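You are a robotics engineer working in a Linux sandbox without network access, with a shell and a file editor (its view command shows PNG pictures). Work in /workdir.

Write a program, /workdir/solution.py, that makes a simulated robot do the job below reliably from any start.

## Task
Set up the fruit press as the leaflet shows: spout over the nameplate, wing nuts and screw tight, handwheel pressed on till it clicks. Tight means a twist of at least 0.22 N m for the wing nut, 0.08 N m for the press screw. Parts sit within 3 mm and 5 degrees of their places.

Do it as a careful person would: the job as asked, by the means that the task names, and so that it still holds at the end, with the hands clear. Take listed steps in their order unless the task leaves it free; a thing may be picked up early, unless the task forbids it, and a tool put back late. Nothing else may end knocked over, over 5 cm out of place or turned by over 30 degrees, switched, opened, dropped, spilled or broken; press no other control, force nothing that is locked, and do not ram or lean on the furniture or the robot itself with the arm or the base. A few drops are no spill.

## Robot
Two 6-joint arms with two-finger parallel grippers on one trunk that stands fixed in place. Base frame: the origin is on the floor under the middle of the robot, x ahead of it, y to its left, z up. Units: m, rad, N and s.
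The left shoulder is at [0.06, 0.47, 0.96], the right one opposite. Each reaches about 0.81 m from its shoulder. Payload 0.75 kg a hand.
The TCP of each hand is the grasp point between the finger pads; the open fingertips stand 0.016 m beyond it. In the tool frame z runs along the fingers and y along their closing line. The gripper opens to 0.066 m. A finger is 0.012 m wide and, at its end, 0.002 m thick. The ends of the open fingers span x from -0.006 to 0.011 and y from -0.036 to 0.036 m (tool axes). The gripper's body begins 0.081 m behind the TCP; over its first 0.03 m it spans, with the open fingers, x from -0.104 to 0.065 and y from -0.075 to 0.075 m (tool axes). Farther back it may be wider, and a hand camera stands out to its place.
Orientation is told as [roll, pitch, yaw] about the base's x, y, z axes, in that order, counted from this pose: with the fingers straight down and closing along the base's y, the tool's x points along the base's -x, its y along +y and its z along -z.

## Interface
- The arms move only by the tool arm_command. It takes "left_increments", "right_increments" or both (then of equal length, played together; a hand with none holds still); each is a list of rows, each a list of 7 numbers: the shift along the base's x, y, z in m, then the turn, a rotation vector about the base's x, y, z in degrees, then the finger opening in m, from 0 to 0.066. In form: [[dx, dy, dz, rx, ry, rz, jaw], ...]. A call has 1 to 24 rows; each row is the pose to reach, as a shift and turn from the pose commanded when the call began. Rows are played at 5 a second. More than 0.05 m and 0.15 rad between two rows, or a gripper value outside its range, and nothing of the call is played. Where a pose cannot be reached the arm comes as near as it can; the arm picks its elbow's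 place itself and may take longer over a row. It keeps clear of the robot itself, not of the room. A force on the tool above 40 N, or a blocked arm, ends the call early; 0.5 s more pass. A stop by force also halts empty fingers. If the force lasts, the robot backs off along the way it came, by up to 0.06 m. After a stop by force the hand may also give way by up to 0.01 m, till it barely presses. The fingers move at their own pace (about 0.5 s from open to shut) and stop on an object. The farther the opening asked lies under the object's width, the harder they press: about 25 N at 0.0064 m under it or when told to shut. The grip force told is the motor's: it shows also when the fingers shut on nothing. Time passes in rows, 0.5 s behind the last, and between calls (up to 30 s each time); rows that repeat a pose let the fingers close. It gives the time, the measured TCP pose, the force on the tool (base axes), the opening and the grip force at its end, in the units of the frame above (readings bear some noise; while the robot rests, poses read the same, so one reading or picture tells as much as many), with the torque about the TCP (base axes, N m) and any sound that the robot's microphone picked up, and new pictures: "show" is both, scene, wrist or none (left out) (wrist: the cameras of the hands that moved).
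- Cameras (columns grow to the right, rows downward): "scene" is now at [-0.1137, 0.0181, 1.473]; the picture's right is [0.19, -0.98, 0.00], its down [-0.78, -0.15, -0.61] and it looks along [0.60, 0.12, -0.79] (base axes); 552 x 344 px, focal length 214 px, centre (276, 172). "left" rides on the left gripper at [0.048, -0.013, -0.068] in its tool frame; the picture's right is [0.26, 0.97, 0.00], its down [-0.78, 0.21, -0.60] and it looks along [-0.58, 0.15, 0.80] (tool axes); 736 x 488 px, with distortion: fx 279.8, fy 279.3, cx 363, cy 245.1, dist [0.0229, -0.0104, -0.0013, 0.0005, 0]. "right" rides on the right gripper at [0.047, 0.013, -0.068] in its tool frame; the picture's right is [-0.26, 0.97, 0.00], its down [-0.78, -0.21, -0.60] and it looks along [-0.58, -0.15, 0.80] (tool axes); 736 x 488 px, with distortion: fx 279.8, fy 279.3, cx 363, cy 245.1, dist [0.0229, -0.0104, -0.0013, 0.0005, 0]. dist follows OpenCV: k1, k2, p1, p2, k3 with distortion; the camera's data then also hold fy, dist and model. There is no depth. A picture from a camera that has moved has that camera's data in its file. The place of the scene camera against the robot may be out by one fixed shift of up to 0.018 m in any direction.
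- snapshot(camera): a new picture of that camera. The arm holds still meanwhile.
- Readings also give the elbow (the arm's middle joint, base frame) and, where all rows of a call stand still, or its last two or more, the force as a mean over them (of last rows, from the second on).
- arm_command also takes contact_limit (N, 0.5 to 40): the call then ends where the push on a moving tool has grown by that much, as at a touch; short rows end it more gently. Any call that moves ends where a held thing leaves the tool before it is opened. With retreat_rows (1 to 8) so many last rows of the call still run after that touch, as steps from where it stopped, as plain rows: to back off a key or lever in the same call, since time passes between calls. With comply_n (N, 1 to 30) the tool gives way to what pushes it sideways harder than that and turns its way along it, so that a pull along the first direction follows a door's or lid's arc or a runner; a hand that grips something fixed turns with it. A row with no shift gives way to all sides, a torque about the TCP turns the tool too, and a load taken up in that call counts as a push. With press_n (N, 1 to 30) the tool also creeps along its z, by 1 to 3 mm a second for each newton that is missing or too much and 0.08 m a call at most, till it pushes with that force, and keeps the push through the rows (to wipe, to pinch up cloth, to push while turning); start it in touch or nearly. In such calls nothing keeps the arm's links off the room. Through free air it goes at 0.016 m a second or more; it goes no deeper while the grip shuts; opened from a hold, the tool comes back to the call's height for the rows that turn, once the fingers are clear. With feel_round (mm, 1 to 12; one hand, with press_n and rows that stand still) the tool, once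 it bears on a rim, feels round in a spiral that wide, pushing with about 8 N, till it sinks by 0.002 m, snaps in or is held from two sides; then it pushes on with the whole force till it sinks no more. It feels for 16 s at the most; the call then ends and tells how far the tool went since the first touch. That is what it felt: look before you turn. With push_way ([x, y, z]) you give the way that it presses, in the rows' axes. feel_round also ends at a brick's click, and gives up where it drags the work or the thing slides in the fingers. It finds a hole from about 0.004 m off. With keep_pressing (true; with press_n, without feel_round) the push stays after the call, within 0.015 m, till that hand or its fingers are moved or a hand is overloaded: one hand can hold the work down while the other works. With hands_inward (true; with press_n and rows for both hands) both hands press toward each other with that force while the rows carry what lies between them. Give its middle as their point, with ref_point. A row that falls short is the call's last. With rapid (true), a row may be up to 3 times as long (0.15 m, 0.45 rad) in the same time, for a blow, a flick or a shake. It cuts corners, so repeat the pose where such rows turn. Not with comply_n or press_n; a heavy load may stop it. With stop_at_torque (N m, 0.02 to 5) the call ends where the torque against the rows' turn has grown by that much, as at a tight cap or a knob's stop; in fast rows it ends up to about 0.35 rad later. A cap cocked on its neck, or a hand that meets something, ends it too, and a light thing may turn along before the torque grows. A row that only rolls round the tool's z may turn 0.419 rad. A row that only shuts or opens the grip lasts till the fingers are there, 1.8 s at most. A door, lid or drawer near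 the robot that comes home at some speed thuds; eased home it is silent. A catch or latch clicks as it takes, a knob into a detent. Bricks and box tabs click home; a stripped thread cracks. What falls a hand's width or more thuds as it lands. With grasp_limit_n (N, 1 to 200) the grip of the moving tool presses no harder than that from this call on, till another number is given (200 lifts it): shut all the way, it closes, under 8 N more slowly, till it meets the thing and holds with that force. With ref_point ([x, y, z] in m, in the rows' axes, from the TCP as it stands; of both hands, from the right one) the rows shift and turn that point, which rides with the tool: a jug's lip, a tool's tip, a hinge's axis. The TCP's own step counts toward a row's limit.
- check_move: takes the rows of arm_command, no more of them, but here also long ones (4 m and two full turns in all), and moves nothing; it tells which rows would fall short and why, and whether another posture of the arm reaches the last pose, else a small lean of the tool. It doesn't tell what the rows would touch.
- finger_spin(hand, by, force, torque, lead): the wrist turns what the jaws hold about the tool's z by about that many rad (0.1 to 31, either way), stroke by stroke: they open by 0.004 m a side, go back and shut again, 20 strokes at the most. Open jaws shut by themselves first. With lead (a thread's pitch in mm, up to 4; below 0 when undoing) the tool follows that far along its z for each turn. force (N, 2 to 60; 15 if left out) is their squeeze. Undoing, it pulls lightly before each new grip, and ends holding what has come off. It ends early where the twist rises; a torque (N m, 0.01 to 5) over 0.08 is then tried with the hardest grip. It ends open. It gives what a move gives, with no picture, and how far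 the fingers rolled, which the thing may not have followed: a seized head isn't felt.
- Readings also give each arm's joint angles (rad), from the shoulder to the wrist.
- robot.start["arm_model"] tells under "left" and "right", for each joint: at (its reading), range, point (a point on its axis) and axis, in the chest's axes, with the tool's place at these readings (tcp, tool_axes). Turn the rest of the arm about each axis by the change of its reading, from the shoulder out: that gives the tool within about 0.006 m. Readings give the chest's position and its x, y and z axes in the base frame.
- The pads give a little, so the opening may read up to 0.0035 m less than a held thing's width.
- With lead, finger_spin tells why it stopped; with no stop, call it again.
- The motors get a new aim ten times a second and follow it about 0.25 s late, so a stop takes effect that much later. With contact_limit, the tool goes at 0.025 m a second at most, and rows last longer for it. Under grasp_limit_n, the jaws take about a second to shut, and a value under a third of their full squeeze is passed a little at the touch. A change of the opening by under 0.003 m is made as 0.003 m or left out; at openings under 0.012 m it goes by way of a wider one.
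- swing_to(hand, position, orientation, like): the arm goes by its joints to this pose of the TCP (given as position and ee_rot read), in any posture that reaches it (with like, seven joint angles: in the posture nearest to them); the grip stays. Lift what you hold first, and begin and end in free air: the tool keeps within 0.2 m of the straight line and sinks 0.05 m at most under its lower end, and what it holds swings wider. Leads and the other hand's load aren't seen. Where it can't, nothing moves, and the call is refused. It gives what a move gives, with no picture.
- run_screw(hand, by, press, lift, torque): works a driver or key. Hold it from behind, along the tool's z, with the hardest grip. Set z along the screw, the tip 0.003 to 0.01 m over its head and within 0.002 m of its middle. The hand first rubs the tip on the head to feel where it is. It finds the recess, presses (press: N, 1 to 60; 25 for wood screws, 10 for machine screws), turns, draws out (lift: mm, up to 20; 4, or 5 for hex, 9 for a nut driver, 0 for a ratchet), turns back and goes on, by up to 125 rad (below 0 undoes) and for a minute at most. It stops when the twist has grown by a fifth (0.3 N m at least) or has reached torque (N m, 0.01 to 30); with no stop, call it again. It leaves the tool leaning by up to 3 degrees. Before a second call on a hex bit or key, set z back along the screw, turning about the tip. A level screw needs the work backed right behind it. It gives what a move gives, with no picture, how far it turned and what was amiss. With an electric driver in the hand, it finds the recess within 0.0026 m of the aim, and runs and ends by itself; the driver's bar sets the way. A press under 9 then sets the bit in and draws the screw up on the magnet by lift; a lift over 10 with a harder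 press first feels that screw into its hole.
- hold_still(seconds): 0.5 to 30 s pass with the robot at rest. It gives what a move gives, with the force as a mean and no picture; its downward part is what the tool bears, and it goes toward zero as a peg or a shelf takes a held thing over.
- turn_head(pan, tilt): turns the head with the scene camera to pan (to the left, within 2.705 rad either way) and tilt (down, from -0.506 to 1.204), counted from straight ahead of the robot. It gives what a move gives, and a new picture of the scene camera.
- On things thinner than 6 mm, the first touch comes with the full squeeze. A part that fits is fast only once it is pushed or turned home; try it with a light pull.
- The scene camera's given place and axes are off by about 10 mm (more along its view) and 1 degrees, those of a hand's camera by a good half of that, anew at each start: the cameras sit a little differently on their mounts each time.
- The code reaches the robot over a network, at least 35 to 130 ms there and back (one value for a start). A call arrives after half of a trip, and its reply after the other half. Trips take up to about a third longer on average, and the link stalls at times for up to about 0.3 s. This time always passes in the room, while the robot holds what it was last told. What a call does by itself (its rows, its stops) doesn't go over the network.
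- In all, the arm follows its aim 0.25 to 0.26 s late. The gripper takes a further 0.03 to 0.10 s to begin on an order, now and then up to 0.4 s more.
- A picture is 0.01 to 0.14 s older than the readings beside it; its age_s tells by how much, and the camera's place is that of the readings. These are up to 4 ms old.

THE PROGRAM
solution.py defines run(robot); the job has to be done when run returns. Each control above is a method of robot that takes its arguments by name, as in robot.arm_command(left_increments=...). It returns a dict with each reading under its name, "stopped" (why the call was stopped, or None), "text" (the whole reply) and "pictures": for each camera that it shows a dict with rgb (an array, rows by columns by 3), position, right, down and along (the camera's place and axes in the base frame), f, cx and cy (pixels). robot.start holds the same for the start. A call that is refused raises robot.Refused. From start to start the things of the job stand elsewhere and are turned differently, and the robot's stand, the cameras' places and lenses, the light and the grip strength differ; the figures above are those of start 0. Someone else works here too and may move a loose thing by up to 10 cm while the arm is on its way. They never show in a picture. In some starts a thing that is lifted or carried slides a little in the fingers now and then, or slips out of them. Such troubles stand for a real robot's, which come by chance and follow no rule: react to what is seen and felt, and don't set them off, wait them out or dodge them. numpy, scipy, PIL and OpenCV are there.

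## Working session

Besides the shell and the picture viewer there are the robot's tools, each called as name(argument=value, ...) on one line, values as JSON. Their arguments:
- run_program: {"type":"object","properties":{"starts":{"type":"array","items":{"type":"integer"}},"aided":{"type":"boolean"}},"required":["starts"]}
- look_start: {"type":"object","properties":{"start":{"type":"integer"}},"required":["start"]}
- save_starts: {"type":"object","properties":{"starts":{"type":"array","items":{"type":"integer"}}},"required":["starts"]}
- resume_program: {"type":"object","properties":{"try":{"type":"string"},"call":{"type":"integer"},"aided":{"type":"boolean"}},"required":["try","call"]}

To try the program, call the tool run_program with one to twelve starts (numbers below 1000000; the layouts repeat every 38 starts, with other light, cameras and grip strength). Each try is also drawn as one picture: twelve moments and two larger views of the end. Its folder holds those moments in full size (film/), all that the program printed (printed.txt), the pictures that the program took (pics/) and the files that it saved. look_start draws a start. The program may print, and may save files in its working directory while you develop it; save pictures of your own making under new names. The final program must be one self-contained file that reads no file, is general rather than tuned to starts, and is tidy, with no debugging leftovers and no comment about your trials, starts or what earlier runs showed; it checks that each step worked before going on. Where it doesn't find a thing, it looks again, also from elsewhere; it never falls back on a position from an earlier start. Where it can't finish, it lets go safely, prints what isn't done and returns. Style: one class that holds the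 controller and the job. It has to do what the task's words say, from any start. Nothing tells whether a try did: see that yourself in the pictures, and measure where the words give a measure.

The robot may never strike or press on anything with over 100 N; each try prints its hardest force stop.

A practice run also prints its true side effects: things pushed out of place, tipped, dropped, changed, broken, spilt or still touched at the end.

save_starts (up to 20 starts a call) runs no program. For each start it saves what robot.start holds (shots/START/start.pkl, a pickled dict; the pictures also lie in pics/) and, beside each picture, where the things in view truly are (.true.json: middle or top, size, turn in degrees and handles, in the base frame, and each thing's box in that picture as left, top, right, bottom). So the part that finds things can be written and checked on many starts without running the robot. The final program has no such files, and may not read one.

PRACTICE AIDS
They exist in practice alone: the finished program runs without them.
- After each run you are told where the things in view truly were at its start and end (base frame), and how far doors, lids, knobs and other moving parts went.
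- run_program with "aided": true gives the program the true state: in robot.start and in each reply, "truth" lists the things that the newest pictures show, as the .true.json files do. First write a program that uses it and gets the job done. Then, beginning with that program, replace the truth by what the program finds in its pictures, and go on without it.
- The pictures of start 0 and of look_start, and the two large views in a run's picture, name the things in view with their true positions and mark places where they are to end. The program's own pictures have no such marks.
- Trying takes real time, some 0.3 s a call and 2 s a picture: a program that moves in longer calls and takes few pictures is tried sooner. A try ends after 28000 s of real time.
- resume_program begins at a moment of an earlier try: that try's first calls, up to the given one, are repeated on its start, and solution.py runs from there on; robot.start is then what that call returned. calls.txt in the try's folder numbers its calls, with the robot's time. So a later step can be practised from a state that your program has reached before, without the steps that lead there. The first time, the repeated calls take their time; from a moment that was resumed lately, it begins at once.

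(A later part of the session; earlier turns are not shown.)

```bash
cd /workdir; cat src/e_find.py
```

```text
    # ------------------------------------------------------------ finding things

    def tinted(self, hand, view, name):
        """Spots over the table where the picture has the tint of a part, the likeliest first."""
        spec, back = PARTS[name], inverse(self.tool(hand) @ self.seat(hand))
        spots = np.dstack([*SEARCH_GRID, np.full(SEARCH_GRID[0].shape, TABLE + 0.6 * min(spec.height, 0.05))])
        seen = apply(back, spots)
        pixels, shown = project(view, seen), in_sight(view, seen) & (np.linalg.norm(seen, axis=2) < 0.55)
        colours = sample(cv2.GaussianBlur(view.rgb, (0, 0), 1.2), pixels)
        table = colours[shown & (colours.mean(2) > 0.7 * view.rgb.mean())]
        if len(table) < 100:
            return []
        view.table = np.median(table, 0)
        r, g, b = np.moveaxis(colours / view.table, 2, 0)
        total = r + g + b + 0.1
        tints = np.dstack([np.log(total / 3), (r - g) / total, (g - b) / total])
        like = shown * np.exp(-0.5 * (((tints - spec.tint) / (0.4, 0.025 + 0.15 * spec.tint[1], 0.03)) ** 2).sum(2))
        if name == "screw":
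            busy = cv2.GaussianBlur(np.linalg.norm(view.grain, axis=2), (0, 0), 5)
            like *= 2 * sample(busy - np.linalg.norm(cv2.GaussianBlur(view.grain, (0, 0), 5), axis=2), pixels)
        like = cv2.GaussianBlur(like, (0, 0), 0.45 * np.sqrt(spec.area) / SEARCH_STEP)
        peaks = (like == cv2.dilate(like, np.ones((7, 7)))) & (like > 0.04)
        spots = spots[peaks][np.argsort(-like[peaks])]
        return spots[self.unhidden(hand, view, name, apply(back, spots), 0.004 * (name != "base") - 0.001)]

    def guesses(self, hand, view, name, spots):
        """Poses on the table, near these spots, in which a part matches the picture; the best first."""
        spec, camera, found = PARTS[name], self.tool(hand) @ self.seat(hand), []
        fingers, blurred = self.screens(hand, name)[:1], Record(**vars(view))
        blurred.grain = cv2.GaussianBlur(suited(view, name).grain, (0, 0), 0.6 + 10 * spec.radius)
        for spot in spots:
            slide = int((0.012 + 0.35 * spec.radius) * view.focal[0] / np.linalg.norm(spot - camera[:3, 3]))
            tried = [best_shift(blurred, spec.shape, inverse(camera) @ at(*spot[:2], TABLE, yaw) @ spec.rest, slide, fingers)
                     for yaw in np.arange(0, max(spec.period, 0.01), min(0.012 / spec.radius, 0.3))]
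            for pose, match in sorted(tried, key=lambda option: -option[1])[:2]:
                flat = camera @ pose @ inverse(spec.rest)
                ray = flat[:3, 3] - camera[:3, 3]
                found.append((match, at(*camera[:3, 3] + ray * (TABLE - camera[2, 3]) / ray[2], yaw_of(flat)) @ spec.rest))
        return [pose for match, pose in sorted(found, key=lambda option: -option[0])]

    def lay_flat(self, name, pose, doubt):
        """Takes a part to lie on the table, about in this pose."""
        rest = PARTS[name].rest
        pose = pose @ inverse(rest)
        doubts = [doubt, doubt, 0.0004, 0.003, 0.003, min(15 * doubt, 0.25 if PARTS[name].period else 0.075)]
        self.note(name, at(*pose[:2, 3], TABLE, yaw_of(pose)) @ rest, doubts, rest)

    def glint(self, hand, view, pose):
        """How far the screw at this pose in the camera shows light and shade, with plain table all round it."""
        angle = np.arange(40) * PI / 20
        around = apply(pose @ inverse(LYING), np.c_[0.052 * np.cos(angle), 0.034 * np.sin(angle), 0 * angle])
        shown, pixels = self.unhidden(hand, view, "screw", around, 0.004), project(view, around)[None]
        colour = np.log((sample(cv2.GaussianBlur(view.rgb, (0, 0), 2), pixels)[0] + 1) / view.table)
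        calm = sample(cv2.GaussianBlur(view.slope, (0, 0), 2), pixels)[0] < 1.5 + 2 * np.percentile(view.slope, 25)
        plain = shown & calm & (np.abs(colour.mean(1)) < 0.4) & (np.ptp(colour, axis=1) < 0.12)
        body = np.mgrid[0:0.001, -0.004:0.0041:0.002, 0:0.064:0.002].reshape(3, -1).T
        dark, light = np.percentile(sample(view.tones, project(view, apply(pose, body))[None])[0, :, 0], [5, 95])
        return min(1, plain.sum() / max(0.7 * shown.sum(), 6)) * min(1, (light - dark) / (0.55 * view.table.mean()))

    def best_find(self, hand, view, name, poses, aslant=False):
        """The best fit of a part near these poses on the table, or propped up aslant near them."""
        spec, best, before = PARTS[name], Record(quality=0.0), (dict(self.where), self.spread.copy())
        for pose in poses:
            if aslant:
                self.note(name, raised(pose, 0.008), 2 * STRAY)
            else:
                self.lay_flat(name, pose, 0.005)
            fit = self.match(hand, view, name, aslant)
            fit.aslant, fit.quality = aslant, (fit.score + fit.likeness) * min(1, fit.share / (0.45 if name == "base" else 0.8))
            fit.quality *= self.glint(hand, view, fit.pose) if name == "screw" else 0.93 if aslant else 1.0
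            best = max(best, fit, key=lambda option: option.quality)
        self.where, self.spread = before
        return best

    def mistaken(self, hand, view, name, spot):
        """Whether a known part shows where this one seems to be; one that does not show there counts as lost."""
        for other, pose in list(self.where.items()):
            if other != name and np.linalg.norm(pose[:3, 3] - spot) < 0.018:
                if PARTS[other].rough <= PARTS[name].rough and self.match(hand, view, other).score > 0.6:
                    return True
                if other != "base":
                    self.lose(other, spot)
        return False

    def search(self, hand, view, name, centre=UP, radius=np.inf):
        """Looks for a part that lies anywhere on the table, or within a radius.  A doubtful find is kept as a hint,
        and counts once a close look from elsewhere bears it out."""
        spec, camera = PARTS[name], self.tool(hand) @ self.seat(hand)
        spots = [spot for spot in self.tinted(hand, view, name) if np.hypot(*(spot - centre)[:2]) < radius]
        poses = self.guesses(hand, view, name, spots[:2 if spec.radius > 0.06 else 6])
        best = self.best_find(hand, view, name, poses[:5])
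        if name in self.lost and 0.4 < best.quality / spec.sure < 0.9:
            near = [pose for pose in poses if np.hypot(*(pose[:3, 3] - self.lost[name])[:2]) < 0.15]
            best = max(best, self.best_find(hand, view, name, near[:3], True), key=lambda option: option.quality)
        self.log('search', hand, name, round(best.quality, 2), (camera @ best.pose)[:3, 3].round(3) if best.quality else '', best.quality and best.aslant)
        if best.quality < 0.6 * spec.sure:
            return False
        find = Record(name=name, quality=best.quality, spot=(camera @ best.pose)[:3, 3], eye=camera[:3, 3])
        borne_out = np.linalg.norm(best.pose[:3, 3]) < 0.35 and any(
            hint.name == name and hint.quality > 0.85 * spec.sure and np.linalg.norm(hint.spot - find.spot) < 0.008
            and np.linalg.norm(hint.eye - find.eye) > 0.04 for hint in self.hints)
        if best.quality < spec.sure * (0.85 if borne_out else 1.0):
            self.hints.append(find)
            return False
        if self.mistaken(hand, view, name, find.spot):
            return False
        if best.aslant:
            self.note(name, camera @ best.pose, 2 * STRAY)
        else:
            self.lay_flat(name, camera @ best.pose, 0.1)
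        expected = self.expect(hand, name)
        self.learn(expected, fit_edges(suited(view, name), spec.shape, best.pose, expected.pose, np.linalg.inv(expected.spread),
                                       self.screens(hand, name), [2 * spec.rough]))
        self.lost.pop(name, None)
        return True

    def missing(self):
        carried = [load.name for load in self.held.values() if load]
        return [name for name in PARTS if name not in self.where and name not in carried]

    def scan(self, hand):
        """Takes a picture, checks the known parts in it and looks for the others."""
        view = self.picture(hand)
        for name in [name for name in PARTS if name in self.where]:
            fit = self.sight(hand, view, name, 0.68)
            if name == "base" and fit.good and not self.fitted:
                self.votes += self.nameplate_vote(hand, view, fit)
        for name in self.missing():
            self.search(hand, view, name)
        return view

    def look_at(self, hand, spot, reach, turn, lean, spin=0.0):
        """Goes where the camera shows a spot from about this side; tells whether it could."""
        for more in (0.0, 0.2, 0.4, 0.6):
            pose = self.viewpoint(hand, spot, reach, self.bearing(hand, spot) + turn, lean + more, spin)
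            if leeway(self.angles_for(hand, pose)) > 0 and self.headroom(pose, OPEN) > 0.03:
                points = self.obstacles()
                if min(self.clearance(pose, OPEN, points), forearm_clearance(hand, backward(hand, pose), points)) > 0.025:
                    self.stand_by(hand)
                    self.jaw[hand] = OPEN
                    self.travel(hand, pose)
                    return True
        return False

    def look_for(self, name, spot, reach):
        """Looks at a spot from several sides, till the part is found."""
        spot = np.array([*spot[:2], TABLE + 0.01])
        for turn, lean in ((0.0, 0.15), (0.8, 0.35), (-0.8, 0.35)):
            if name not in self.where and self.look_at(self.nearest(spot), spot, reach, turn, lean):
                self.scan(self.nearest(spot))

    def overview(self, whole):
        """Passes over the table with both hands; unless the whole is asked for, only while something is missing."""
        for hand, side in zip(HANDS, (1, -1)):
            for x, y, lean in OVERVIEW:
                if whole or self.missing():
                    self.stand_by(hand)
                    self.jaw[hand] = OPEN
                    self.travel(hand, pointing((x, side * y, 1.05), -0.26 * side, lean))
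                    self.scan(hand)

    def follow_hints(self):
        """Takes a closer look at the doubtful finds of the parts that are still missing."""
        for name in self.missing():
            seen = []
            for hint in sorted((hint for hint in self.hints if hint.name == name), key=lambda hint: -hint.quality):
                among = hint.spot[0] < min([0.3] + [pose[0, 3] for pose in self.where.values()]) + 0.44
                if among and len(seen) < 3 and all(np.linalg.norm(hint.spot - spot) > 0.05 for spot in seen):
                    seen.append(hint.spot)
                    self.look_for(name, hint.spot, 0.24 + PARTS[name].radius)
        self.hints = []

    def lose(self, name, spot):
        self.where.pop(name, None)
        self.lost[name] = np.array(spot)

    def find_missing(self):
        """Finds what has been moved or dropped: first near where it was, then anywhere."""
        for name, spot in list(self.lost.items()):
            self.look_for(name, spot, 0.3)
        self.follow_hints()
        self.overview(False)
        self.follow_hints()
        need(not self.missing(), "not found: " + ", ".join(self.missing()))

    def survey(self):
        """Finds all parts, and with them calibrates both arms."""
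        if not self.where:
            for hand in HANDS:
                self.swing(hand, PARKED[hand])
            self.overview(True)
        self.find_missing()
        rims = np.vstack([apply(pose, PARTS[name].footprint)[:, :2] for name, pose in self.where.items()])
        low, high = rims.min(0) - 0.03, rims.max(0) + 0.03
        front = self.front_edge(low[0] + 0.03) if low[0] > PLATFORM[0] + 0.01 else 0.0
        self.table = np.array([max(front, PLATFORM[0] + 0.01), low[1]]), np.minimum(high, (low[0] + 0.43, 1))

    def front_edge(self, inside):
        """Where the table ends toward the robot, going by its colour from a line that is still on it."""
        hand = HANDS[1]
        self.stand_by(hand)
        self.travel(hand, pointing((0.26, -0.15, 1.05), 0.26))
        view = self.picture(hand)
        x, y = np.mgrid[inside + 0.06:inside - 0.12:-0.003, -0.4:0.1:0.005]
        seen = apply(inverse(self.tool(hand) @ self.seat(hand)), np.dstack([x, y, np.full(x.shape, TABLE)]))
        shown = self.unhidden(hand, view, None, seen, 0.005)
        colours = np.log(sample(cv2.GaussianBlur(view.rgb, (0, 0), 1.2), project(view, seen)) + 1)
        colours -= np.median(colours[shown & (x > inside)], 0)
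        plain = shown & (np.abs(colours.mean(2)) < 0.5) & (np.ptp(colours, axis=2) < 0.12)
        ended = (x[:, 0] < inside) & (plain.sum(1) <= 0.5 * shown.sum(1))
        return x[ended.argmax(), 0] + 0.003 if ended.any() else inside - 0.03

    def nameplate_vote(self, hand, view, fit):
        """Above zero if the base's side in view bears out that the nameplate is toward the base's -y, else below."""
        side = np.sign(inverse(fit.pose)[1, 3])
        x, z = np.meshgrid(np.arange(-0.11, 0.111, 0.001), np.arange(0.008, 0.021, 0.001))
        face = np.dstack([x, np.full(x.shape, side * 0.0794), z])
        pixels, shown = project(view, apply(fit.pose, face)), self.unhidden(hand, view, "base", apply(fit.pose, face[6]), 0.002)
        middle, ends = shown & (np.abs(x[0]) < 0.035), shown & (np.abs(x[0]) > 0.055)
        tall = np.linalg.norm(pixels[0, 110] - pixels[-1, 110])
        squareness = side * unit(inverse(fit.pose)[:3, 3] - face[6, 110])[1]
        if squareness < 0.15 or middle.sum() < 50 or ends.sum() < 20 or tall < 2:
            return 0.0
        tone = sample(view.tones, pixels)[..., 0].mean(0)
        plainness = np.clip((tone[middle].mean() / np.median(tone[ends]) - 0.89) / 0.08, -1, 1)
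        return side * plainness * min(1, squareness / 0.3)

    def face_base(self):
        """Studies the base with both cameras, and turns its frame so that the nameplate is toward its -y."""
        for hand in HANDS:
            base, good = self.where["base"], 0
            middle = apply(base, [0, 0, 0.06])
            across = wrap(yaw_of(base) + PI / 2 - self.bearing(hand, middle), PI)
            face = apply(base, [0, 0.079 * np.sign(np.sin(yaw_of(base) - self.bearing(hand, middle) - across)), 0.02])
            for view in ((face, 0.3, across, 0.3), (middle, 0.25, 0, 0.15), (face, 0.26, across / 2, 0.45),
                         (middle, 0.27, -0.9 * np.sign(across), 0.5), (face, 0.24, across, 0.6), (middle, 0.26, 0, 0.3, 1.5)):
                if (good < 3 or abs(self.votes) < 2) and self.look_at(hand, *view):
                    picture = self.picture(hand)
                    fit = self.sight(hand, picture, "base", 0.68)
                    good += fit.good
                    self.votes += self.nameplate_vote(hand, picture, fit) if fit.good else 0.0
                    self.log('votes', self.votes)
            need(good >= 2, "the base is not seen well")
        need(abs(self.votes) > 0.9, "the nameplate is not found")
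        if self.votes < 0:
            self.restate("base", rot_z(PI))
            self.votes = -self.votes
```

```bash
cd /workdir; cat src/f_skill.py
```

```text
    # ------------------------------------------------------------ taking and setting down

    def alike(self, name, pose, period=None):
        """The poses in which a part looks the same; with a period of 0, all that come of turning it about its axis."""
        period = PARTS[name].period if period is None else period
        return [pose @ rot_z(turn) for turn in np.arange(0, 2 * PI - 0.01, period or PI / 12)]

    def press_before(self, name, base):
        """The press on a base at this pose, as it stands when a part's turn has come."""
        return apply(base, np.vstack([PARTS["base"].shape.cloud] + [BUILT[other] for other in ORDER[:ORDER.index(name)]]))

    def strain(self, hand, pose, rise):
        """How awkward a tool pose is, together with the rise from it; infinite beyond reach."""
        low = self.angles_for(hand, pose)
        joints = leeway(low)
        if joints >= 0:
            joints = min(joints, leeway(self.angles_for(hand, raised(pose, rise))))
        if joints < 0:
            return np.inf
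        mishaps = sum((np.abs(offset(pose, other)) < (0.03, 0.03, 0.08, 0.3, 0.3, 0.3)).all() for other in self.mishaps[hand])
        return 1.5 * mishaps + PI - tilt_of(pose) + 0.1 * abs(low[5]) + 0.1 * abs(low[3]) + 6 * max(0.2 - joints, 0)

    def holds(self, name, poses, rise, points, among, taking=False):
        """For each hand and grasp, the best of these poses of the part, with what it costs."""
        found = {}
        for hand, index in among:
            way, best = PARTS[name].grasps[index], Record(cost=np.inf)
            grip, jaw = (way.pose, way.opening) if taking else (way.hold, way.release)
            if self.headroom(poses[0] @ grip, jaw, False) < -0.0015:
                continue
            for strain, k in sorted((self.strain(hand, pose @ grip, rise), k) for k, pose in enumerate(poses)):
                if strain >= best.cost:
                    break
                room = min(self.clearance(raised(poses[k] @ grip, height), jaw, points) for height in (0, 0.015, 0.035))
                room = min(room, forearm_clearance(hand, backward(hand, poses[k] @ grip), points) - 0.005)
                cost = strain + max(0.007 - room, 0) / 0.005 + way.drawback
                if room > 0.001 and cost < best.cost and self.headroom(poses[k] @ grip, jaw) > -0.0015:
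                    best = found[hand, index] = Record(cost=cost, pose=poses[k])
        return found

    def carry_between(self, name, sources, targets):
        """The cheapest carry with a hand and grasp that suit both ends."""
        carries = [Record(hand=hand, way=PARTS[name].grasps[index], source=sources[hand, index].pose, goal=target.pose,
                          cost=sources[hand, index].cost + target.cost)
                   for (hand, index), target in targets.items() if (hand, index) in sources]
        return min(carries, key=lambda carry: carry.cost, default=Record(cost=np.inf))

    def free_poses(self, name, keep_off):
        """Ways to lay a part on the table, within where things stood at first, and the room it has at each."""
        spec, (low, high) = PARTS[name], self.table
        taken = np.ones(tuple(((high - low) / CELL + 2).astype(int))[::-1], np.uint8)
        for other, pose in [item for item in self.where.items() if item[0] != name] + [("base", pose) for pose in keep_off]:
            cv2.fillConvexPoly(taken, ((apply(pose, PARTS[other].footprint)[:, :2] - low) / CELL).round().astype(np.int32), 0)
        rooms = cv2.distanceTransform(taken, cv2.DIST_L2, 5).T * CELL
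        inner = (spec.footprint + spec.footprint.mean(0)) / 2
        spots, found = np.mgrid[low[0]:high[0]:0.015, low[1]:high[1]:0.015].reshape(2, -1).T, []
        for yaw in np.arange(0, max(spec.period, 0.1) - 0.01, PI / 8):
            rims = spots[:, None] + apply(rot_z(yaw) @ spec.rest, np.vstack([spec.footprint, inner]))[:, :2]
            inside = ((rims > low) & (rims < high)).all((1, 2)) & ((spots > low + 0.05) & (spots < high - (0, 0.05))).all(1)
            room = rooms[tuple(((rims[inside] - low) / CELL).round().astype(int).T)].min(0)
            found.append(np.c_[spots[inside], np.full(len(room), yaw), room][room > 0.015])
        return np.vstack(found)

    def stopovers(self, name, legs, keep_off):
        """Poses in which a part may wait between two carries, given what their hands and grasps cost; the likeliest first."""
        free = self.free_poses(name, keep_off)
        worry = 25 * np.maximum(0.05 - free[:, 3], 0) + 15 * np.maximum(PLATFORM[0] + 0.09 - free[:, 0], 0)
        spans = {hand: np.linalg.norm(free[:, :2] - SHOULDER[hand][:2], axis=1) for hand in HANDS}
        for costs in legs:
            worry += np.min([cost + 10 * np.maximum(np.abs(spans[hand] - 0.43) - 0.11, 0) for (hand, _), cost in costs.items()], 0)
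        worry += np.random.default_rng(0).uniform(0, 0.2, len(free))
        if name in NUTS and "beam" in self.fitted:
            for x, yaw in itertools.product((-0.055, 0.055), np.arange(8) * PI / 8):
                yield self.where["beam"] @ at(x, 0, 0.0158, yaw)
        for _ in range(min(200, len(free))):
            x, y, yaw, _ = free[worry.argmin()]
            worry += 0.7 * (np.hypot(free[:, 0] - x, free[:, 1] - y) < 0.06) * (1 + 9 * (free[:, 2] == yaw))
            yield at(x, y, TABLE, yaw) @ PARTS[name].rest

    def plan_carry(self, name, goals, keep_off=()):
        """The next carry that takes a part toward one of the goals: straight there, or by way of a stopover.
        Without goals it goes to a spot that is clear of the base at the poses to keep off."""
        def cheapest(found):
            return {key: found[key].cost for hand in HANDS
                    for key in sorted((key for key in found if key[0] == hand), key=lambda key: found[key].cost)[:5]}

        spec, points = PARTS[name], self.obstacles(name)
        every = list(itertools.product(HANDS, range(len(spec.grasps))))
        firm = [key for key in every if spec.grasps[key[1]].drawback < 1]
        sources = self.holds(name, self.alike(name, self.where[name]), 0.03, points, every, True)
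        targets = self.holds(name, goals, spec.entry - spec.proud + 0.012, points, firm) if goals else {}
        best = self.carry_between(name, sources, targets)
        best.last = True
        if best.cost < 2.5 or not sources or (goals and not targets):
            return best
        first = cheapest(sources)
        second = cheapest(targets) or {key: 0.0 for key in firm if spec.grasps[key[1]].lean < 0.01}
        around = np.vstack([points] + [self.press_before(name, pose) for pose in keep_off[-1:]])
        for count, pose in enumerate(self.stopovers(name, (first, second), keep_off)):
            if count > 40 and best.cost < count / 16:
                break
            alike = self.alike(name, pose)
            carry = self.carry_between(name, sources, self.holds(name, alike, 0.03, points, first))
            if carry.cost + 1 < best.cost:
                onward = self.holds(name, alike, 0.03, around, second, True)
                carry.cost += 1 + (pose[2, 3] > TABLE + 0.025) + self.carry_between(name, onward, targets or onward).cost
                carry.last = False
                best = min(best, carry, key=lambda option: option.cost)
        return best

    def inspect(self, hand, name, least=0.55):
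        return self.sight(hand, self.picture(hand), name, least)

    def standoff(self, hand, pose, rise):
        """A pose this much higher than the given one, drawn back toward the shoulder if need be."""
        back = unit((SHOULDER[hand] - pose[:3, 3]) * [1, 1, 0])
        options = [at(*(back * k * 0.01 + UP * rise)) @ pose for k in range(8)]
        return next((option for option in options if leeway(self.angles_for(hand, option)) > 0), options[-1])

    def descend(self, hand, goal, stride=0.015):
        """Lowers the tool to the goal, or till it bears on something; gives how much higher it stopped."""
        for _ in range(20):
            miss = offset(self.tool(hand), goal)
            if -miss[2] < 0.0008:
                break
            down = np.clip(-0.8 * miss[2], 0.0015, stride)
            self.nudge(hand, np.r_[miss[:2], -down, miss[3:]], FINE * [1, 1, 0.3, 1, 1, 1])
            held_up = offset(self.tool(hand), goal)[2] - miss[2] < 0.7 * down
            if self.force(hand)[2] > (6 if held_up else 12):
                break
        return -offset(self.tool(hand), goal)[2]

    def rise(self, hand, height):
        """Lifts the tool, straight up at first."""
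        goal = self.standoff(hand, self.tool(hand), height)
        if height > 0.035:
            self.nudge(hand, np.r_[0, 0, 0.025, 0, 0, 0])
        self.nudge(hand, offset(self.tool(hand), goal))

    def check_hold(self, hand, view):
        """Fits the held part, to see how it sits in the fingers; if need be, allows for it having slid."""
        load, best = self.held[hand], Record(score=-1.0)
        for pose, doubt in [(load.pose, HOLD_DOUBT), (load.pose, 2.5 * HOLD_DOUBT)] + [(pose, 2.5 * HOLD_DOUBT) for pose in load.skewed]:
            if best.score < 0.72:
                slides = np.array([between(pose, step(0.01 * six) @ pose) / 0.01 for six in np.diag(doubt)])
                fit = fit_part(view, load.name, inverse(self.seat(hand)) @ pose, slides.T @ slides, self.screens(hand, load.name))
                best = fit if fit.score > best.score + 0.07 else best
        if best.score > 0.5:
            load.pose = self.seat(hand) @ best.pose
        return best

    def check_neighbours(self, hand, view, name):
        """Finds anew the loose things near a part that do not show where they were."""
        for other in [other for other in self.where if other not in self.fitted + ["base", name]]:
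            spot = self.where[other][:3, 3]
            if np.linalg.norm(spot - self.where[name][:3, 3]) < 0.25:
                fit = self.match(hand, view, other)
                if fit.share > 0.7 and fit.score < 0.4:
                    self.search(hand, view, other, spot, 0.14)

    def take(self, carry, name):
        """Picks a part up, or finds that it is gone."""
        hand, way, spec = carry.hand, carry.way, PARTS[name]
        grip = inverse(self.where[name]) @ carry.source @ way.pose
        self.stand_by(hand)
        self.jaw[hand] = OPEN
        self.travel(hand, self.standoff(hand, self.where[name] @ grip, 0.06))
        view = self.picture(hand)
        if not self.sight(hand, view, name, 0.45).good:
            if not self.search(hand, view, name, self.where[name][:3, 3], 0.14):
                self.lose(name, self.where[name][:3, 3])
            return False
        self.check_neighbours(hand, view, name)
        if self.clearance(self.where[name] @ grip, way.opening, self.obstacles(name)) < -0.002:
            return False
        self.jaw[hand] = way.opening
        top = apply(self.where[name], spec.shape.corners)[:, 2].max()
        above = top + 0.008 - apply(self.where[name] @ grip, [0.004, 0, 0.017])[2]
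        self.nudge(hand, offset(self.tool(hand), raised(self.where[name] @ grip, above + 0.008)))
        fit = self.inspect(hand, name, 0.45)
        if fit.count > 40 and fit.score < 0.25:
            self.lose(name, self.where[name][:3, 3])
            return False
        goal = self.where[name] @ grip
        self.settle(hand, raised(goal, above), FAIR, 3)
        need(self.descend(hand, goal) < 0.004, f"the fingers do not get round the {name}")
        self.settle(hand, goal, FAIR, 2)
        self.set_jaw(hand, 0.0)
        miss = (inverse(self.tool(hand)) @ goal)[:3, 3] * [1, 0, 1]
        poses = [at(*miss) @ inverse(pose) for pose in (way.hold, way.pose)]
        self.held[hand] = Record(name=name, pose=poses[0], skewed=poses[1:] * way.skewed, release=way.release, source=carry.source)
        seated = self.on_press(name)
        del self.where[name]
        need(self.width(hand) > EMPTY, f"the {name} is not between the fingers")
        self.rise(hand, max(0.035, seated * (spec.entry + 0.01)))
        under = PLATFORM[0] + 0.01 - apply(self.tool(hand) @ self.held[hand].pose, spec.shape.corners)[:, 0].min()
        if under > 0:
            self.nudge(hand, np.r_[under, 0, 0, 0, 0, 0])
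        return True

    def let_go(self, hand):
        load, self.held[hand] = self.held[hand], None
        self.note(load.name, self.tool(hand) @ load.pose, [0.002, 0.002, 0.002, 0.03, 0.03, 0.06])
        self.set_jaw(hand, load.release)

    def set_down(self, hand, pose):
        """Lays the held part down, feeling for the touch."""
        load = self.held[hand]
        self.check_hold(hand, self.picture(hand))
        self.travel(hand, self.standoff(hand, pose @ inverse(load.pose), 0.04))
        self.check_hold(hand, self.picture(hand))
        self.descend(hand, raised(pose @ inverse(load.pose), 0.012))
        self.descend(hand, raised(pose @ inverse(load.pose), -0.012), 0.004)
        self.let_go(hand)
        if pose[2, 3] < TABLE + 0.025:
            self.lay_flat(load.name, self.where[load.name], 0.004)
        self.rise(hand, 0.06)
        self.inspect(hand, load.name)

    def fetch(self, name, goals, keep_off=()):
        """Gets a part into the hand that can bring it to one of the goals, and gives that carry.  Without goals it
        lays the part aside."""
        for _ in range(6):
            self.find_missing()
            carry = self.plan_carry(name, goals, keep_off)
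            need(carry.cost < np.inf, f"there is no way to carry the {name}")
            if self.take(carry, name):
                if not carry.last:
                    self.set_down(carry.hand, carry.goal)
                if carry.last or not goals:
                    return carry
        need(False, f"the {name} could not be fetched")
```

```bash
cd /workdir; cat src/f_tow.py
```

```text
    # ------------------------------------------------------------ drawing the base within reach

    def span(self, point, hands=HANDS):
        return min(np.hypot(*(point - SHOULDER[hand])[:2]) for hand in hands)

    def nearest(self, point):
        return min(HANDS, key=lambda hand: self.span(point, [hand]))

    def out_of_reach(self, base):
        """By how much the worst of the studs and the middle is too far for an upright hand."""
        return max(self.span(apply(base, [side, 0, 0])) for side in (-0.1, 0.0, 0.1)) - UPRIGHT_REACH

    def jut(self, base):
        """By how much the base's corners jut out over the table's front edge."""
        return self.table[0][0] - base[0, 3] + np.abs(base[0, :2]) @ (0.129, 0.079)

    def overhang(self, base):
        """By how much the base stands too far to the front: for the robot's platform, or to rest firmly on the table."""
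        front = self.table[0][0]
        return max(self.jut(base) + PLATFORM[0] + 0.015 - front, front - base[0, 3] + max(0.06, 0.085 * abs(base[0, 0])))

    def next_pull(self, base, goal):
        """The post that has the farther way to go, and the next stretch of that way."""
        ways = {side: apply(goal, [side, 0, 0]) - apply(base, [side, 0, 0]) for side in (-0.1, 0.1)}
        side = max(ways, key=lambda key: (self.span(apply(base, [key, 0, 0])) < 0.73, np.linalg.norm(ways[key])))
        return side, ways[side] * [1, 1, 0] * min(1, 0.07 / (np.linalg.norm(ways[side]) + 1e-9))

    def towed(self, base, side, way):
        """The poses that the base passes as one post is drawn along a way."""
        poses, count = [base], int(np.linalg.norm(way) / 0.02) + 1
        for _ in range(count):
            turn = side * (poses[-1][:3, 1] @ way) / count / (0.12**2 + side**2)
            poses.append(at(*way / count) @ poses[-1] @ at(side, yaw=turn) @ at(-side))
        return poses[1:]

    def tow_way(self, goal):
        """The poses that the base passes on its way to a goal."""
        poses = [self.where["base"]]
        while len(poses) < 80 and np.linalg.norm(self.next_pull(poses[-1], goal)[1]) > 0.008:
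            poses += self.towed(poses[-1], *self.next_pull(poses[-1], goal))
        return poses

    def in_way(self, poses):
        """The things that the base would come near in passing these poses."""
        backs, names = np.array([inverse(pose)[:2] for pose in poses]), []
        for name in [name for name in self.where if name != "base"]:
            rim = backs[..., :3] @ apply(self.where[name], PARTS[name].footprint).T + backs[..., 3:]
            gaps = np.linalg.norm(np.maximum(np.abs(rim) - [[0.129], [0.079]], 0), axis=1).min(1)
            if gaps.min() < min(0.015, gaps[0] - 0.003):
                names.append(name)
        return names

    def boxed_in(self, goal):
        """The things that could hardly be taken any more from beside a press at the goal."""
        names = []
        for name in ORDER:
            if np.linalg.norm(offset(goal, self.where[name])[:2]) < 0.32:
                poses, every = self.alike(name, self.where[name]), list(itertools.product(HANDS, range(len(PARTS[name].grasps))))
                later = np.vstack([self.obstacles("base", *ORDER[:ORDER.index(name) + 1]), self.press_before(name, goal)])
                before, after = (min([np.inf] + [hold.cost for hold in self.holds(name, poses, 0.03, points, every, True).values()])
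                                 for points in (self.obstacles(name), later))
                if after > max(before + 1, 2.5):
                    names.append(name)
        return names

    def rehearse(self, goal):
        """How hard the carries would be with the base at a goal, worked out on a copy of what is known."""
        plan, costs = copy.copy(self), []
        plan.where, plan.fitted = dict(self.where), []
        for base in (self.where["base"], goal):
            plan.where["base"] = base
            for name in dict.fromkeys(plan.boxed_in(goal) + plan.in_way(plan.tow_way(goal))):
                carry = plan.plan_carry(name, [], plan.tow_way(goal))
                if carry.cost < np.inf:
                    plan.where[name] = carry.goal
                    costs.append(carry.cost)
            if plan.in_way(plan.tow_way(goal)):
                return np.inf
        for name in ORDER:
            if name == NUTS[0]:
                plan.share_studs()
            costs.append(min(plan.plan_carry(name, plan.goals(name)).cost, 50))
            plan.where[name] = plan.place_of(name)
            plan.fitted.append(name)
        self.log('REHEARSE', mm(offset(self.where['base'], goal))[[0, 1, 5]], np.round(costs, 1))
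        return np.maximum(np.array(costs) - 2, 0).sum()

    def tow_goals(self):
        """Places for the base within reach, with the work of getting it there; the easiest first."""
        base, options = self.where["base"], []
        grid = itertools.product(np.arange(0.28, 0.56, 0.01), np.arange(-0.2, 0.26, 0.015), np.arange(-10, 11) * PI / 18)
        for goal in [base] + [at(x, y, TABLE, yaw_of(base) + yaw) for x, y, yaw in grid]:
            if self.overhang(goal) < 0.01 * (goal is base) and self.out_of_reach(goal) < -0.008:
                ways = [np.linalg.norm(apply(goal, [side, 0, 0]) - apply(base, [side, 0, 0])) for side in STUDS]
                lopsided = max(self.span(goal[:3, 3], [hand]) - span for hand, span in zip(HANDS, (0.62, 0.58)))
                cost = 0.5 * sum(ways) + 0.1 * (goal is not base) + 0.1 * goal[0, 0] ** 2
                cost += np.maximum([lopsided, self.jut(goal), self.out_of_reach(goal) + 0.025], 0) @ (6, 1, 6)
                options.append(Record(cost=cost, goal=goal, checked=False))
        queue = [(option.cost, k) for k, option in enumerate(options)]
        heapq.heapify(queue)
        while queue:
            cost, k = heapq.heappop(queue)
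            if options[k].checked:
                yield cost, options[k].goal
                continue
            poses, options[k].checked = self.tow_way(options[k].goal), True
            if np.linalg.norm(offset(poses[-1], options[k].goal)[:2]) < 0.01 and max(map(self.overhang, poses)) < 0.012:
                names = self.in_way(poses)
                if "holder" not in names:
                    heapq.heappush(queue, (cost + 0.15 * (len(names) + ("pan" in names)), k))

    def plan_tow(self):
        """The place for the base that takes the least work, now and later."""
        best, tried = Record(cost=np.inf), []
        for cost, goal in self.tow_goals():
            if cost + 0.25 > best.cost or len(tried) >= (6 if best.cost < 2 else 20):
                break
            if all((np.abs(offset(goal, other)) > (0.03, 0.04, 1, 1, 1, 0.25)).any() for other in tried):
                tried.append(goal)
                best = min(best, Record(cost=cost + 0.05 * self.rehearse(goal), goal=goal), key=lambda option: option.cost)
        need(best.cost < np.inf, "there is no place within reach for the base")
        return best.goal

    def plan_pull(self, side, way):
        """The hand and the tool pose that hold a post best over a stretch."""
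        base, options = self.where["base"], []
        cloud = PARTS["base"].shape.cloud
        cloud = cloud[(np.hypot(cloud[:, 0] - side, cloud[:, 1]) > 0.01) | (cloud[:, 2] > 0.13)]
        loose, end = self.obstacles("base"), self.towed(base, side, way)[-1]
        for hand, height, turn, lean in itertools.product(HANDS, (0.075, 0.1), np.arange(-3, 4) * 0.35, (0.85, 1.0, 1.15, 1.3)):
            spot = apply(base, [side, 0, height])
            pose = pointing(spot, self.bearing(hand, spot) + turn, lean) @ at(-0.002, 0, 0.01)
            stations = (pose @ at(z=-0.06), pose, at(*way) @ pose)
            cost = max(self.strain(hand, station, 0.0) for station in stations) + 0.3 * abs(turn) + 10 * height
            options.append((cost, hand, stations))
        for cost, hand, stations in sorted(options, key=lambda option: option[0]):
            if cost < np.inf and all(
                    min(self.clearance(station, 0.05, np.vstack([loose, apply(place, cloud)])), self.headroom(station, 0.05)) > 0.008
                    for station, place in zip(stations, (base, base, end))):
                return hand, inverse(base) @ stations[1]
        return None, None

    def drag(self, hand, way):
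        """Draws what the hand holds along the table, leading the soft arm a little more with each move."""
        goal = at(*way) @ self.tool(hand)
        for _ in range(14):
            miss, now = offset(self.tool(hand), goal), self.measured(hand)
            left = miss[:3] @ unit(way)
            if left < 0.006 or self.width(hand) < 0.01 or np.linalg.norm(self.force(hand)) > 32:
                break
            miss[:3] -= unit(way) * max(left - 0.02, 0)
            lead = backward(hand, moved(now, miss)) - backward(hand, now)
            self.push(hand, offset(self.aim[hand], forward(hand, backward(hand, self.aim[hand]) + lead)))
        self.push(hand, offset(self.aim[hand], self.resting(hand, backward(hand, self.measured(hand)))))

    def pull(self, side, way):
        """Takes the base by a post, draws that along a way, and sees where the base has got to."""
        hand, grip = self.plan_pull(side, way)
        need(hand, "there is no way to hold a post of the base")
        self.stand_by(hand)
        self.jaw[hand] = 0.05
        self.travel(hand, self.where["base"] @ grip @ at(z=-0.06))
        view = self.picture(hand)
        need(self.sight(hand, view, "base").good, "the base is not where it was")
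        self.check_neighbours(hand, view, "base")
        self.settle(hand, self.where["base"] @ grip @ at(z=-0.04), 2 * FAIR, 1)
        self.settle(hand, self.where["base"] @ grip, 2 * FAIR, 2)
        self.set_jaw(hand, 0.0)
        start = self.tool(hand)
        self.drag(hand, way)
        drawn = offset(start, self.tool(hand))[:3] * [1, 1, 0]
        self.log('PULLED', hand, side, way, drawn, self.width(hand))
        poses = self.towed(self.where["base"], side, drawn)[::-1] + [self.where["base"]]
        self.set_jaw(hand, 0.05)
        self.nudge(hand, offset(self.tool(hand), self.tool(hand) @ at(z=-0.06)))
        need(self.sight_among(hand, self.picture(hand), "base", poses, [0.008, 0.01, 0.0005, 0.002, 0.002, 0.08]),
             "the base is not where it should have got to")

    def clear_for(self, goal):
        """Lays aside what a press at the goal would box in, as far as that can be reached."""
        for name in self.boxed_in(goal):
            poses = self.tow_way(goal)
            if self.plan_carry(name, [], poses).cost < np.inf:
                self.fetch(name, [], poses)

    def tow(self):
        """Clears the way and draws the empty base to where upright hands reach all of it."""
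        self.find_missing()
        goal = self.plan_tow()
        self.log('TOW', mm(offset(self.where['base'], goal)))
        self.clear_for(goal)
        for _ in range(25):
            self.find_missing()
            side, way = self.next_pull(self.where["base"], goal)
            if self.out_of_reach(self.where["base"]) < 0 and np.linalg.norm(way) < 0.02:
                return self.clear_for(self.where["base"])
            poses = self.tow_way(goal)
            for name in self.in_way(poses)[:1]:
                need(name != "holder", "the holder stands in the base's way")
                self.fetch(name, [], poses)
                break
            else:
                self.pull(side, way)
        need(False, "the base does not get within reach")
```

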